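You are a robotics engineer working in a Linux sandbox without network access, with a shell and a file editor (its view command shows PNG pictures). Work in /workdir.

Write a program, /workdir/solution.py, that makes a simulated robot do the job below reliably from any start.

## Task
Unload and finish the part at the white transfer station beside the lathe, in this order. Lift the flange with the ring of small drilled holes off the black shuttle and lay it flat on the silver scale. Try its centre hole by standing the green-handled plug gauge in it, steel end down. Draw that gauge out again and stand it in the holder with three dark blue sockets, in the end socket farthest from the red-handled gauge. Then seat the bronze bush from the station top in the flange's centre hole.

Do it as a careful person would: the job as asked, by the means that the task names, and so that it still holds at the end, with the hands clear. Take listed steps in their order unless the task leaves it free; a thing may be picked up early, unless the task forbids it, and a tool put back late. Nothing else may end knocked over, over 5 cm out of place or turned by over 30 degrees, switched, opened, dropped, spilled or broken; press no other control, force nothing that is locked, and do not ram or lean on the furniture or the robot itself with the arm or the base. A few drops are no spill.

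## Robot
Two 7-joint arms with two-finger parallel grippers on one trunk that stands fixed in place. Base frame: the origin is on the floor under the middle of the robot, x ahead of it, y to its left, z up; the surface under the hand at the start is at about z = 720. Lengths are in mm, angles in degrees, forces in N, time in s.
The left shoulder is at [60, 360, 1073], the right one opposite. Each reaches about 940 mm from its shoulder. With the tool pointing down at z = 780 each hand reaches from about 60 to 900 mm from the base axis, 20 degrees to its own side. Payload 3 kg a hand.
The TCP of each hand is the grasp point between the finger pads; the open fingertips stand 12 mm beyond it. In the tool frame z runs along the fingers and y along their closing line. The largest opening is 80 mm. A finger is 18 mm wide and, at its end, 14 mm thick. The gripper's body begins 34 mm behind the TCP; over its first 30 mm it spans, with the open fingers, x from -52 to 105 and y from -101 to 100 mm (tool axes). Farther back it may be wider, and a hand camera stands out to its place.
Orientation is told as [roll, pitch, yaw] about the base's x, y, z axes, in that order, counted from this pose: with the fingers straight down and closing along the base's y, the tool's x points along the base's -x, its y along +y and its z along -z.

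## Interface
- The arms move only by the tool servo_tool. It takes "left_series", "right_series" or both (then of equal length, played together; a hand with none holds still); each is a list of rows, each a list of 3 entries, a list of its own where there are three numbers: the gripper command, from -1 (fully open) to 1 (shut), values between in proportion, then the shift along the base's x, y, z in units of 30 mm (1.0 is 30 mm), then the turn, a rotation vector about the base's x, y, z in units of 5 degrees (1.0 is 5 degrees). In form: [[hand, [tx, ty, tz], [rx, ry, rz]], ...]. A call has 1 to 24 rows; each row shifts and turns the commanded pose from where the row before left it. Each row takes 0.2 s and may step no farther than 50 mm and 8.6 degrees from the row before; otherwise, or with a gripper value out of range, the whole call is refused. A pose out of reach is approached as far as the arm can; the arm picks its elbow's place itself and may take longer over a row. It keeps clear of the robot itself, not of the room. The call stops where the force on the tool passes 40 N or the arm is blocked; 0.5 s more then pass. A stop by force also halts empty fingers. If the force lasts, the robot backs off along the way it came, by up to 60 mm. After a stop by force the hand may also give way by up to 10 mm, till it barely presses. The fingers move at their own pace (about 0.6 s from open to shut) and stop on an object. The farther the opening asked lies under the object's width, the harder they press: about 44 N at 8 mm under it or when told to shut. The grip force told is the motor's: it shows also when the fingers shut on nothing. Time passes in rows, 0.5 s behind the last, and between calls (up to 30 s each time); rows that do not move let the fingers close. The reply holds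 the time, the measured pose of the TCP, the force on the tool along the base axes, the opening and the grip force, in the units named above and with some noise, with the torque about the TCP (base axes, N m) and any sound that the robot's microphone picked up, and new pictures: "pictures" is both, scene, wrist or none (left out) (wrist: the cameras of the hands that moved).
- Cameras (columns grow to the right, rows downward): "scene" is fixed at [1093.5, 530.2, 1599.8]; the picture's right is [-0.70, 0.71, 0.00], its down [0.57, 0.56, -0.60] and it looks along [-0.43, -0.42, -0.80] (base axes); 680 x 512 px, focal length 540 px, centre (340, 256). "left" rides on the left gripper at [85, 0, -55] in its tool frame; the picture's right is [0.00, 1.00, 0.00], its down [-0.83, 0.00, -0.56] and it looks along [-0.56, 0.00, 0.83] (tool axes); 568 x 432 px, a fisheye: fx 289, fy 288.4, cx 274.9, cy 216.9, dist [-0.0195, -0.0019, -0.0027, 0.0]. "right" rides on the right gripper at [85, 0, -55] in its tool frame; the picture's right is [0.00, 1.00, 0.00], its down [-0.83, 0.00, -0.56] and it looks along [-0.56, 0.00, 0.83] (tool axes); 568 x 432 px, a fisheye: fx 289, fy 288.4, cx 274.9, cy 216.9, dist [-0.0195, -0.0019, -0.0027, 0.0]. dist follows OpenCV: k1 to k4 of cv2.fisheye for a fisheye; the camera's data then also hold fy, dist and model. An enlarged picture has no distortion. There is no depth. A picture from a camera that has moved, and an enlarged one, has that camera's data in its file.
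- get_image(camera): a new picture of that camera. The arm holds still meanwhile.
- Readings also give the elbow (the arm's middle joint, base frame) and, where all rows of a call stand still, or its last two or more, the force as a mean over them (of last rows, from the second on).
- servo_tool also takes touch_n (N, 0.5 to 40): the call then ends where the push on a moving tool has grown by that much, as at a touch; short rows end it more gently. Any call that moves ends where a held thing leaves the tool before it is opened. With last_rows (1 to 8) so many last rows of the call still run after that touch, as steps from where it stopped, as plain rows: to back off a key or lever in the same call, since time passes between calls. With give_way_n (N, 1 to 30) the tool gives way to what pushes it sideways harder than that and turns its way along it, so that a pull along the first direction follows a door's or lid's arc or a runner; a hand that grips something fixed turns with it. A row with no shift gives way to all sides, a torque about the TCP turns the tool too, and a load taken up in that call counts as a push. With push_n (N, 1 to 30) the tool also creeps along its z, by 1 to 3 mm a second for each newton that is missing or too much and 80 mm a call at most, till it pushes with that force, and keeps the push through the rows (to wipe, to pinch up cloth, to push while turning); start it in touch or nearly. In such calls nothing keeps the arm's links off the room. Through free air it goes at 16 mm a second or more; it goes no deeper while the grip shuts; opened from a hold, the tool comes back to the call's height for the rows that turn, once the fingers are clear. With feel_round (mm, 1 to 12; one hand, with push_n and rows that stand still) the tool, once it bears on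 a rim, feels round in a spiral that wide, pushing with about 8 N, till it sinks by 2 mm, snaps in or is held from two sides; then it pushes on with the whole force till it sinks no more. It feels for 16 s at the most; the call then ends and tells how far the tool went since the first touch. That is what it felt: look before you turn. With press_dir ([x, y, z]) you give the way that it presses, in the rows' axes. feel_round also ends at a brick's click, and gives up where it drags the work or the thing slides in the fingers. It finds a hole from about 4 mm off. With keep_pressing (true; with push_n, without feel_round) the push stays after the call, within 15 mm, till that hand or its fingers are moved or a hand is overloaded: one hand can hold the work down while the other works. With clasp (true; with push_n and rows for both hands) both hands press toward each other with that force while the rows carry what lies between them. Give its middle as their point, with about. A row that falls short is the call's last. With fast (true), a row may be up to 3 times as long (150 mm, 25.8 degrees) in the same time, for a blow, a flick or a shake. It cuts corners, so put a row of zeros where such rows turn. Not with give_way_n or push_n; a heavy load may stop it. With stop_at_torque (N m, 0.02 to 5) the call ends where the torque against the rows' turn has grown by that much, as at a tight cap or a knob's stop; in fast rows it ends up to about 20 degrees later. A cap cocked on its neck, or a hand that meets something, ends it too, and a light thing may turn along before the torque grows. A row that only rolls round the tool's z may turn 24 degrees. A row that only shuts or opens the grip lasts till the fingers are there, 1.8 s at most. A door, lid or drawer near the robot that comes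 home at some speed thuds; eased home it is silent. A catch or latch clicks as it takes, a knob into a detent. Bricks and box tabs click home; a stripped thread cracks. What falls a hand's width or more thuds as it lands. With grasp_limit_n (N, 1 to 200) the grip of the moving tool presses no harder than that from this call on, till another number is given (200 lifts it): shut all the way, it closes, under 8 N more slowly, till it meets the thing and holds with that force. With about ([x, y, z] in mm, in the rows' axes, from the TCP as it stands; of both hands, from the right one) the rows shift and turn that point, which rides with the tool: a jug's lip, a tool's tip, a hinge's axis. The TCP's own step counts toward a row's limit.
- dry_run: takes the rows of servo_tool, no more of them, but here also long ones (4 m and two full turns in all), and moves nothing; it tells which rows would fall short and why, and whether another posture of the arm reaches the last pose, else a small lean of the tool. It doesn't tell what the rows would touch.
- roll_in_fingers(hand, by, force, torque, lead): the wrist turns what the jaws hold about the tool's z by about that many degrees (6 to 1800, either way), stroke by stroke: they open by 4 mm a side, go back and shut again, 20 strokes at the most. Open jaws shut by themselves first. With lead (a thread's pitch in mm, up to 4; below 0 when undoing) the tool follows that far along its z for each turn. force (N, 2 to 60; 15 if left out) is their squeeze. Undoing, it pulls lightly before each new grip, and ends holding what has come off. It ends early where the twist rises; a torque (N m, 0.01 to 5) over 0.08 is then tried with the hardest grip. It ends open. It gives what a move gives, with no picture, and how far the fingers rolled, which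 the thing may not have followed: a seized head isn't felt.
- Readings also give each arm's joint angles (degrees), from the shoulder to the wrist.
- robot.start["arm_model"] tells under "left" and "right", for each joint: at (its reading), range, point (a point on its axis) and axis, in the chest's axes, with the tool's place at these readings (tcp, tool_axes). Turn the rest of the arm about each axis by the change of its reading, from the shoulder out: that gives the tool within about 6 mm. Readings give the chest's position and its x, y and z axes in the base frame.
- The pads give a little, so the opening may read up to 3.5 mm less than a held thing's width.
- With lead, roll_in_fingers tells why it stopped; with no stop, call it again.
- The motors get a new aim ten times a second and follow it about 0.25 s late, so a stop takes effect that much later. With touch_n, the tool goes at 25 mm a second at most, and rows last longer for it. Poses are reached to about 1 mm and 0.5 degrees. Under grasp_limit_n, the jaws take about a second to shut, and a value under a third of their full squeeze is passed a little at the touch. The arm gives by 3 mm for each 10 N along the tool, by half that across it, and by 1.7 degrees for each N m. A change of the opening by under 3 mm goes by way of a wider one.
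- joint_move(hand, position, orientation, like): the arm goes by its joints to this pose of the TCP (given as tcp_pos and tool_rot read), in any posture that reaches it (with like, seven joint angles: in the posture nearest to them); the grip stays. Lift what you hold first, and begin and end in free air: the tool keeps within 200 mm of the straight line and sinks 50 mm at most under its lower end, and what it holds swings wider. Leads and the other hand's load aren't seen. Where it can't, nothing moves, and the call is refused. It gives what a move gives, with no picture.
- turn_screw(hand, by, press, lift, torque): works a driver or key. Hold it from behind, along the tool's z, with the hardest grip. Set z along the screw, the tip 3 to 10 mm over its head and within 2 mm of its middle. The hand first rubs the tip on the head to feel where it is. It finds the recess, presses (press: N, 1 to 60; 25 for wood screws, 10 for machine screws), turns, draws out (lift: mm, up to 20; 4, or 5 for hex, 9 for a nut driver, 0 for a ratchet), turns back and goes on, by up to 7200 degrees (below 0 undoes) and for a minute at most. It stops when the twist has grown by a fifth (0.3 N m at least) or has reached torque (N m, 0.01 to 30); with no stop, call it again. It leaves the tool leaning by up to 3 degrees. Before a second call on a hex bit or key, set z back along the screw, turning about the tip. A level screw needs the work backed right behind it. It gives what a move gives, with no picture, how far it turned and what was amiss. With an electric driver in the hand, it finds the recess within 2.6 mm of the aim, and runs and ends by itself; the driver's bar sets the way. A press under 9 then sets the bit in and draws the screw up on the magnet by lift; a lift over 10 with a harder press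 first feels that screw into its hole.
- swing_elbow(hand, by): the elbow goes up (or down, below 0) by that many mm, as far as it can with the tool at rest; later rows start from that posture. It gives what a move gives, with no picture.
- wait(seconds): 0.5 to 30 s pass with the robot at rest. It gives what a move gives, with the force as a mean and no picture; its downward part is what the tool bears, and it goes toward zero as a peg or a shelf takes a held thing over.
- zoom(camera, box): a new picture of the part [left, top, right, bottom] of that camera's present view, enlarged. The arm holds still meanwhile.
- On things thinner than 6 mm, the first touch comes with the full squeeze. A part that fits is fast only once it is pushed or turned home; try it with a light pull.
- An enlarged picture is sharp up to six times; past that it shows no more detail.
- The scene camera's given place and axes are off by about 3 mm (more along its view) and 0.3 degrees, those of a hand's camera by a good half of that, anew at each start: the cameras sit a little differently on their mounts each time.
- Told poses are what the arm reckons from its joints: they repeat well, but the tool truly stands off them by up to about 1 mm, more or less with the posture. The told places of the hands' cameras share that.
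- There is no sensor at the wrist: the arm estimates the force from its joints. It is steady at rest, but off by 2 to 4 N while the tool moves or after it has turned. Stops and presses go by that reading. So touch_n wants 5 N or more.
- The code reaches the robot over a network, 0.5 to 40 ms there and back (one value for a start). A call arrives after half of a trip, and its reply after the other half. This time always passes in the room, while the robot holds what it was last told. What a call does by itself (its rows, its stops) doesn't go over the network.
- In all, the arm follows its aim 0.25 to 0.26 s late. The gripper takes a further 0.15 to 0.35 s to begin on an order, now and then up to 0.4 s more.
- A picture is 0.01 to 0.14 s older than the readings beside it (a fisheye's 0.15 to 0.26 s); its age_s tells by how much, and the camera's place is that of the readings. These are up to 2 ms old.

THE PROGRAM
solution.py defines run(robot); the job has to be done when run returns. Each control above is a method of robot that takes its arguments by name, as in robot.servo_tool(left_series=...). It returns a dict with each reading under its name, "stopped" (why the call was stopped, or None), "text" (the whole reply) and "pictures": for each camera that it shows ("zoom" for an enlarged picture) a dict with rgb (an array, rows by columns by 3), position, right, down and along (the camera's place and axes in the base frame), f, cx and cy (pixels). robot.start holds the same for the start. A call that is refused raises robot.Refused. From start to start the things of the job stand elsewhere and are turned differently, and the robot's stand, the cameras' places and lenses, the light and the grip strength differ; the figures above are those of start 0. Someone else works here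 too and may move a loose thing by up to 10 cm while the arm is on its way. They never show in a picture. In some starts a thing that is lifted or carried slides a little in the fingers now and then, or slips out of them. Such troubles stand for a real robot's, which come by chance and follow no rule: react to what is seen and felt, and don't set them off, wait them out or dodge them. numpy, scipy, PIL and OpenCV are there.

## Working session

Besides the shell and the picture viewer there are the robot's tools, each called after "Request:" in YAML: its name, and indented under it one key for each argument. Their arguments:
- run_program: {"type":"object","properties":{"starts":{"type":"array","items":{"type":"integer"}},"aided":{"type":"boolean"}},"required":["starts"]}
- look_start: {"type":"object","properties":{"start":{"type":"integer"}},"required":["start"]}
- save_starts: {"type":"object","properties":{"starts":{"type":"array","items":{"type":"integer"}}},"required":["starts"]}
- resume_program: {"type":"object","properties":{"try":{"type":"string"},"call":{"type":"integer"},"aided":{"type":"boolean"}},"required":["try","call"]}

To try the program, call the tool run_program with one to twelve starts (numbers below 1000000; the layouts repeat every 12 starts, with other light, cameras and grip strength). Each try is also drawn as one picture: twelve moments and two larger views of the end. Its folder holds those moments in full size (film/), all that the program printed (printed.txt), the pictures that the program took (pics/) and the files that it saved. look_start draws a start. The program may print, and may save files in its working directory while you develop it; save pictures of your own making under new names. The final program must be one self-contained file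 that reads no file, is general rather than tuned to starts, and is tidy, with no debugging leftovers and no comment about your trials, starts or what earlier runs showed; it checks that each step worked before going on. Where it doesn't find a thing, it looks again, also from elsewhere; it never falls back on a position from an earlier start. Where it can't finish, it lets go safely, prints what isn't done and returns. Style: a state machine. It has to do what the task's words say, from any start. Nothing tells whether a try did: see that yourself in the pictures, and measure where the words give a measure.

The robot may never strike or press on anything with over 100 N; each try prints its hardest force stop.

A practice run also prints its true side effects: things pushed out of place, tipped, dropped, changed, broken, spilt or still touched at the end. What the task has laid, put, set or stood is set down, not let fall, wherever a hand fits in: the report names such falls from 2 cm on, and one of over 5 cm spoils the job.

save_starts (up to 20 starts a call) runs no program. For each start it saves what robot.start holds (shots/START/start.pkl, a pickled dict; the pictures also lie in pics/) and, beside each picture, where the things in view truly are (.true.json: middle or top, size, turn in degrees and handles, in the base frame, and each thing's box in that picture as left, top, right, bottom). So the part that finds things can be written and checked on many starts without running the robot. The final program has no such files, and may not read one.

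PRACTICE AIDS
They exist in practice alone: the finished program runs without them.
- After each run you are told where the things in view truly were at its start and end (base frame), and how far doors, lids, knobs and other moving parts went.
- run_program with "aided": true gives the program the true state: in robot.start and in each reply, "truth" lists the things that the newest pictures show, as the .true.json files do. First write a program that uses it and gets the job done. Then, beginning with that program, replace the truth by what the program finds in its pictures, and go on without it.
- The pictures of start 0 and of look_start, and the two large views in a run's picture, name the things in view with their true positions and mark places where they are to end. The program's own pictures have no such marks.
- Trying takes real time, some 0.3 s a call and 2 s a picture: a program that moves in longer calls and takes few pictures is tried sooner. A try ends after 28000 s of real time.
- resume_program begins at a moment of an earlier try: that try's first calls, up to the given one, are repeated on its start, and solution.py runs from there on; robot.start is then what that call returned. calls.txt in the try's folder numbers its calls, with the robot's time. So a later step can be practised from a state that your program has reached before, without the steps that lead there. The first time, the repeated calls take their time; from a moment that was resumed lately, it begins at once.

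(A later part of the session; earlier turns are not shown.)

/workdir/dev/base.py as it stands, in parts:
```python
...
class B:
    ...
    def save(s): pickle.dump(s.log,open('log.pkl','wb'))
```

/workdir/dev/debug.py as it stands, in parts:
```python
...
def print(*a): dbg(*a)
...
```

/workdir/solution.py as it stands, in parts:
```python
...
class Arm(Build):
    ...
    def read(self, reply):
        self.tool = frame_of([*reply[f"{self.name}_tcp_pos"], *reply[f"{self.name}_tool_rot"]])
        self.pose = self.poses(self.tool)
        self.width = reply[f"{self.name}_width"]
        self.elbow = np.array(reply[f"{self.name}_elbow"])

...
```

View /workdir/dev/v194.png

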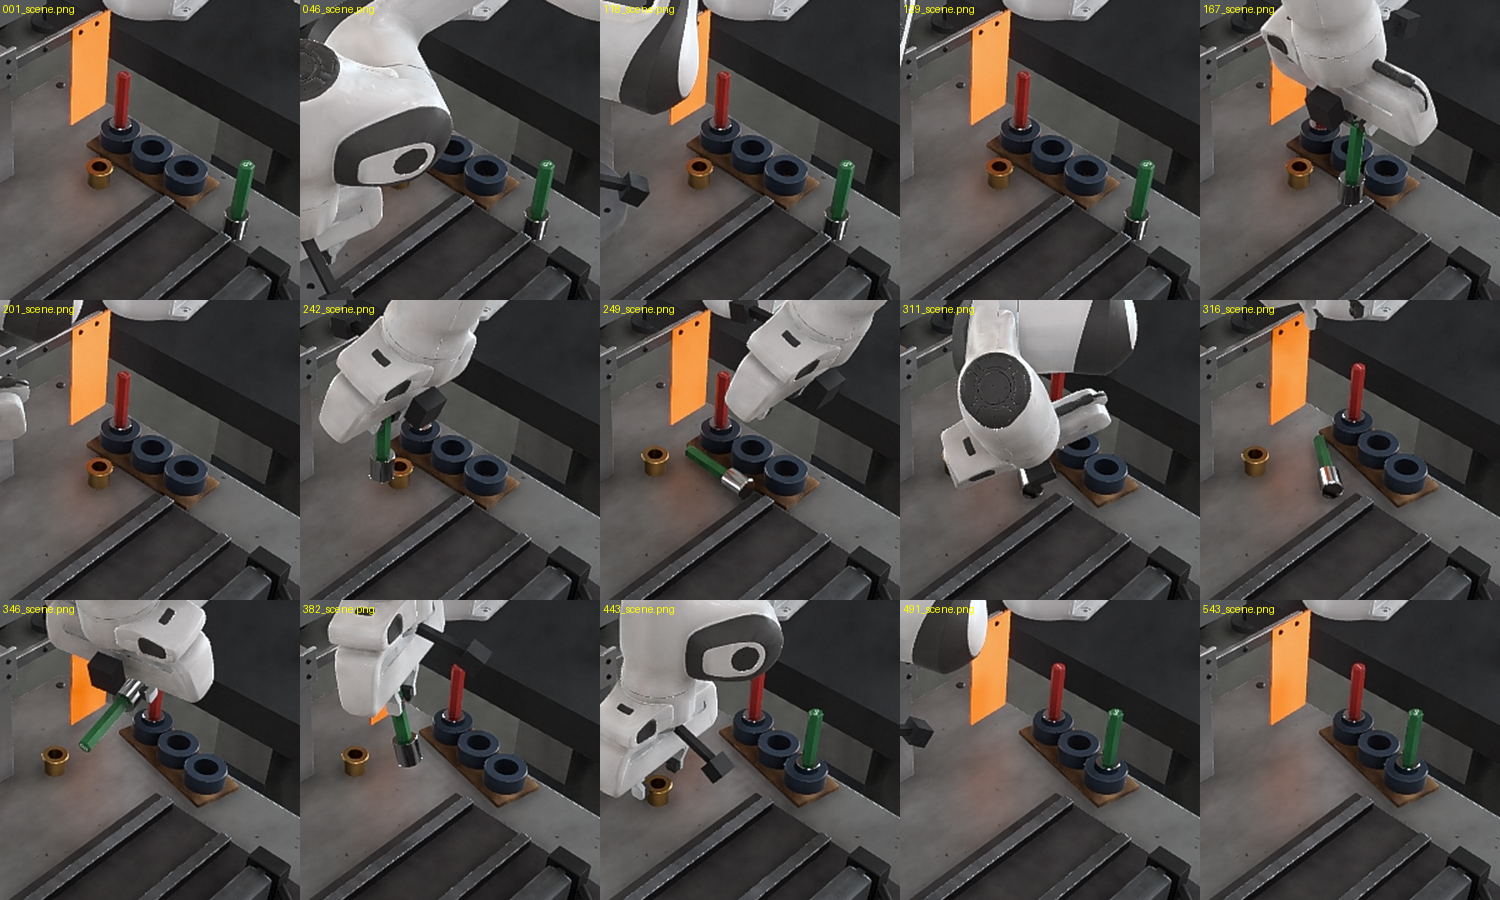

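View /workdir/dev/v194b.png

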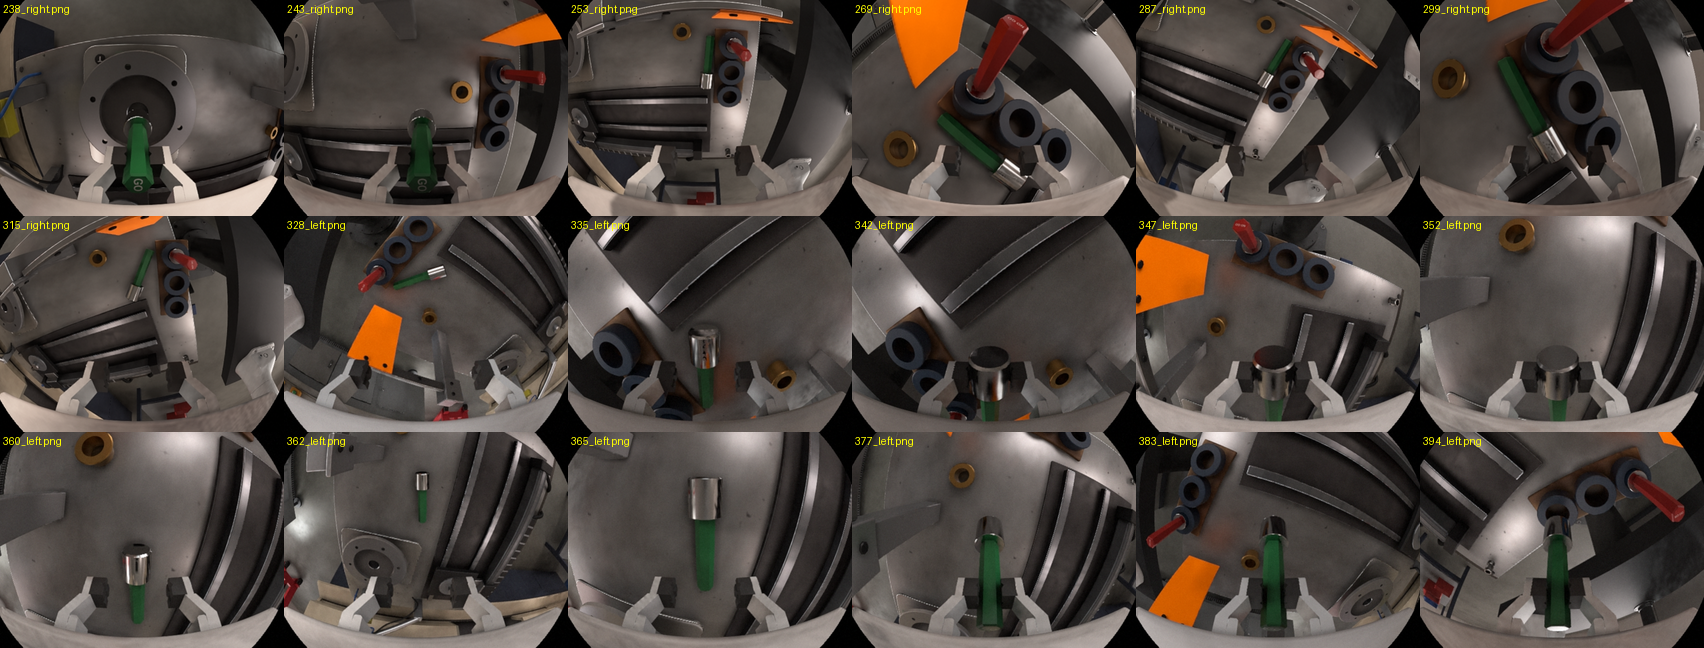

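```bash
cd /workdir/runs; python3 - <<'E'
from PIL import Image, ImageDraw
import glob,os,json,re
import numpy as np
# the first hand picture after the wait that follows the release of the gauge in the bore
print(open(sorted(glob.glob('072_start194/pics/*_right.json'))[3]).read()[:400] if glob.glob('072_start194/pics/*_right.json') else 'nojson')
end={192:(877,151),193:(782,-134),194:(787,-199),195:(879,105),196:(633,-554),197:(795,-551),198:(882,167),199:(878,159),200:(744,-118),201:(807,101),202:(716,-33),203:(797,-115)}
W=Image.new('RGB',(4*426,3*324))
for i,s in enumerate(range(192,204)):
    d=f'072_start{s}'
    calls=[l.split() for l in open(d+'/calls.txt')]
    pics=sorted(f for f in glob.glob(d+'/pics/*.png') if not os.path.basename(f).startswith('000'))
    k=0; after=[]; flag=False
    for c in calls:
        if c[3]=='wait': flag=True
        if c[3] in('get_image','zoom'):
            if flag: after.append(pics[k] if k<len(pics) else None); flag=False
            k+=1
    print(s,k,len(pics),[os.path.basename(a) for a in after if a])
    best=None
    for a in after:
        im=np.asarray(Image.open(a).convert('RGB')).astype(int)
        g=((im[...,1]>im[...,0]+18)&(im[...,1]>im[...,2]+10))[100:,200:360].sum()
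        if g>500: best=a;break
    im=Image.open(best).convert('RGB').resize((426,324),Image.LANCZOS)
    ImageDraw.Draw(im).text((3,3),f'{s} '+os.path.basename(best),fill='yellow')
    W.paste(im,(i%4*426,i//4*324))
W.save('/workdir/dev/vbore.png')
rows=[]
for s in (193,195,202):
    rows+=[(s,f) for f in sorted(glob.glob(f'072_start{s}/pics/*_scene.png'))[1:]]
n=6
W=Image.new('RGB',(n*300,((len(rows)+n-1)//n)*226))
for i,(s,f) in enumerate(rows):
    im=Image.open(f).convert('RGB').resize((300,226),Image.LANCZOS)
    ImageDraw.Draw(im).text((3,3),f'{s} '+os.path.basename(f),fill='yellow')
    W.paste(im,(i%n*300,i//n*226))
W.save('/workdir/dev/vslips.png')
E
cmp /workdir/solution.py 072_start203/solution.py && echo same
```

```text
{"position": [555.4, -138.3, 1028.7], "right": [0.0013, 1.0, -0.0012], "down": [0.8272, -0.0004, 0.562], "along": [0.562, -0.0017, -0.8272], "f": 289.0, "cx": 274.9, "cy": 216.9, "fy": 288.4, "dist": [-0.0195, -0.0019, -0.0027, 0.0], "model": "fisheye", "age_s": 0.24}
192 75 75 ['051_left.png', '110_left.png', '151_left.png', '296_left.png']
193 85 85 ['060_left.png', '105_right.png', '159_right.png', '242_right.png', '328_right.png']
194 123 123 ['136_right.png', '226_right.png', '411_left.png', '535_right.png']
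195 91 91 ['090_left.png', '155_left.png', '196_left.png', '373_left.png']
196 62 62 ['058_right.png', '116_right.png', '162_right.png', '242_right.png']
197 80 80 ['063_right.png', '126_right.png', '172_right.png', '218_right.png', '255_right.png', '320_right.png']
198 74 74 ['052_left.png', '112_left.png', '155_left.png', '262_left.png']
199 62 62 ['056_left.png', '120_left.png', '164_left.png', '251_left.png']
200 69 69 ['057_left.png', '124_right.png', '169_right.png', '271_right.png']
201 69 69 ['052_left.png', '111_left.png', '153_left.png', '245_left.png']
202 63 63 ['063_left.png', '123_left.png', '165_left.png', '245_right.png']
203 87 87 ['060_left.png', '107_right.png', '161_right.png', '234_right.png', '369_right.png']
same
```

View /workdir/dev/vbore.png

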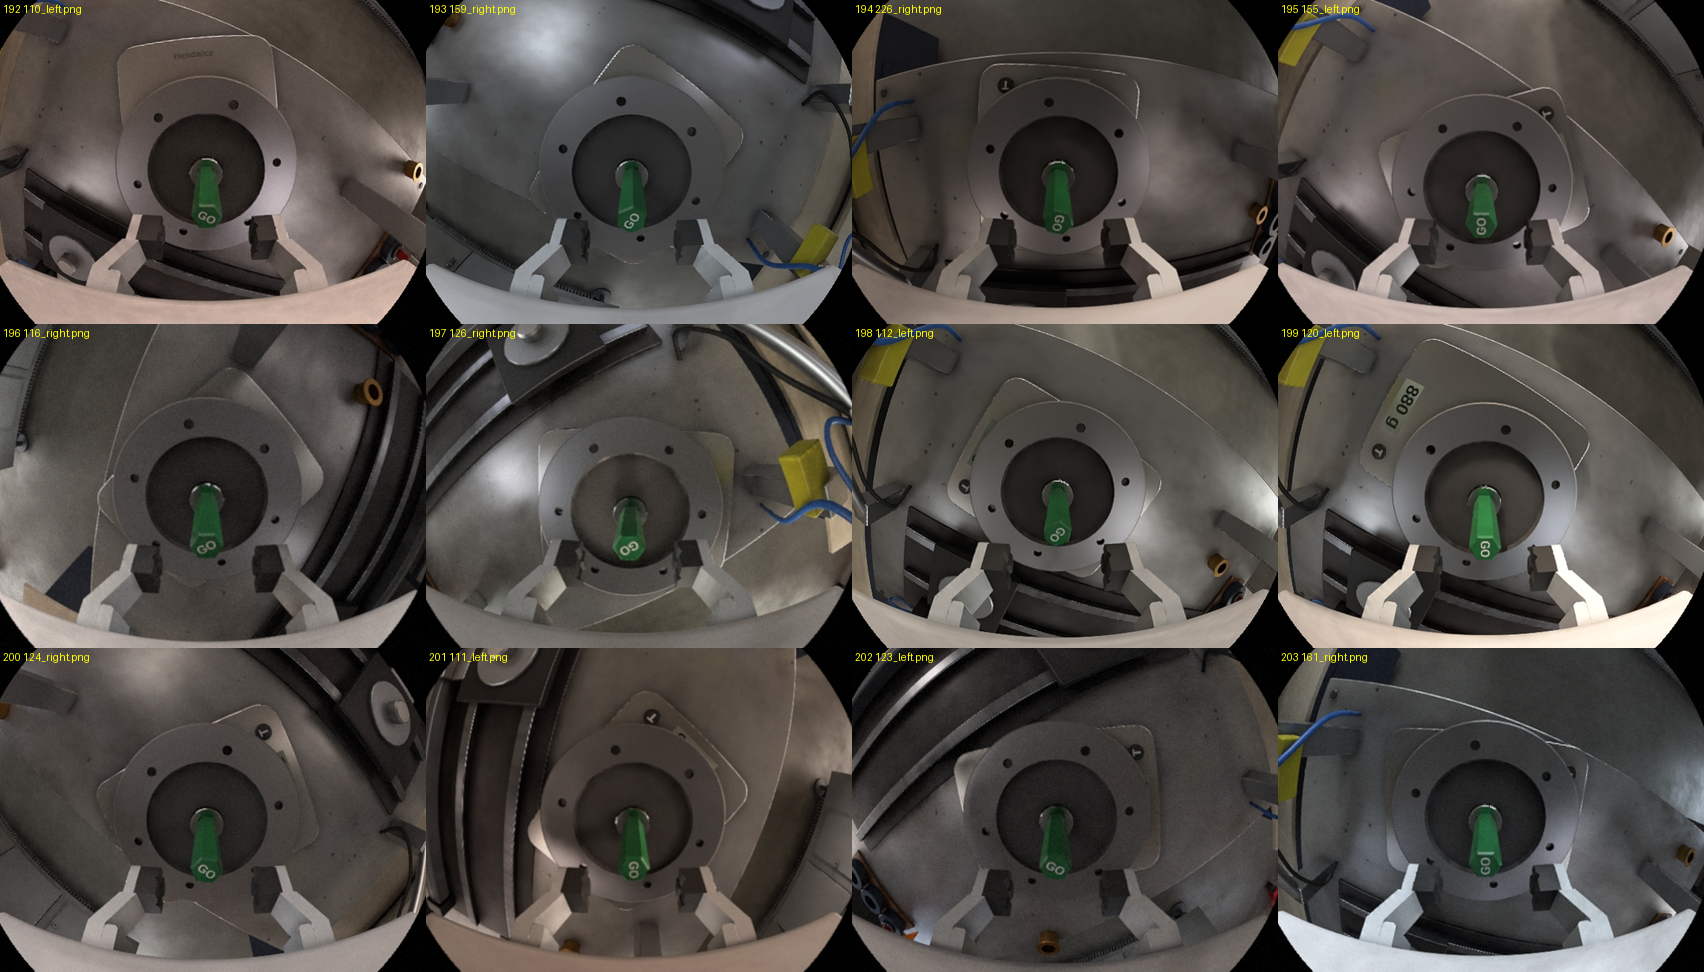

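View /workdir/dev/vslips.png

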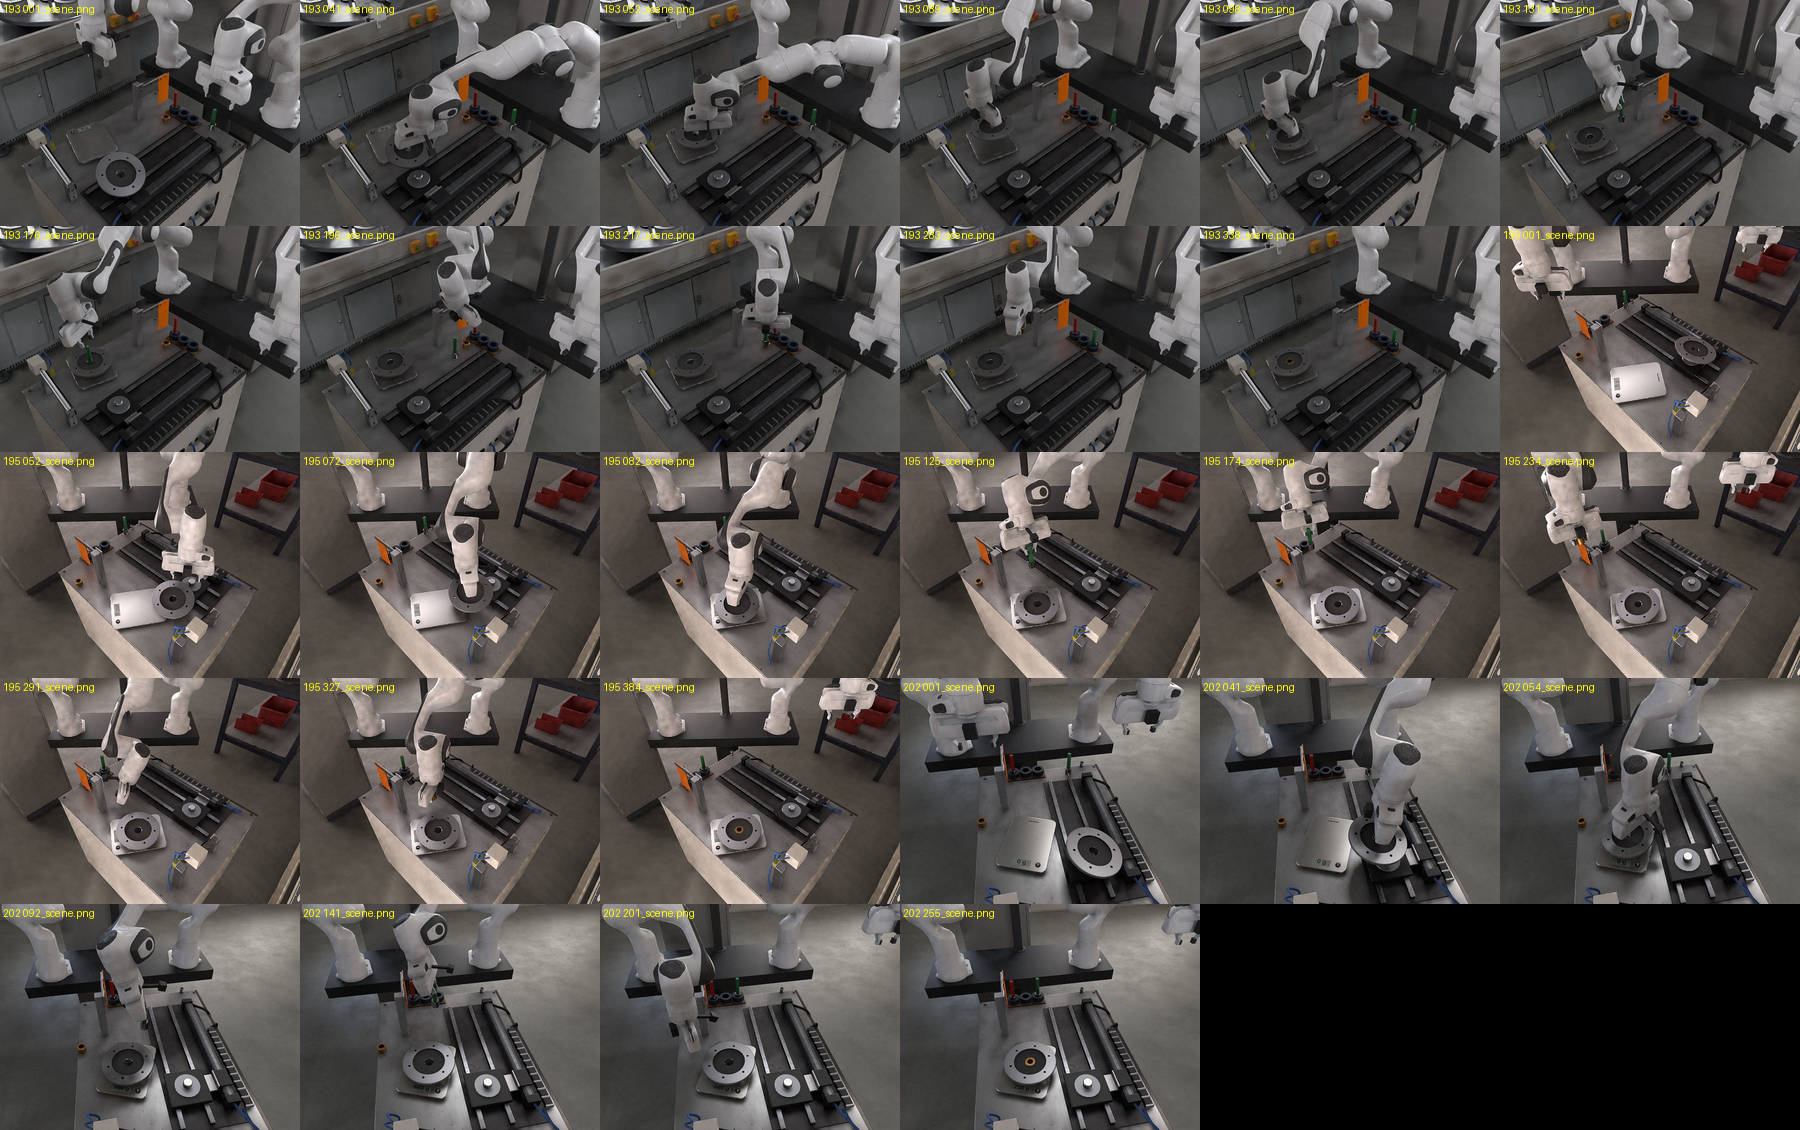

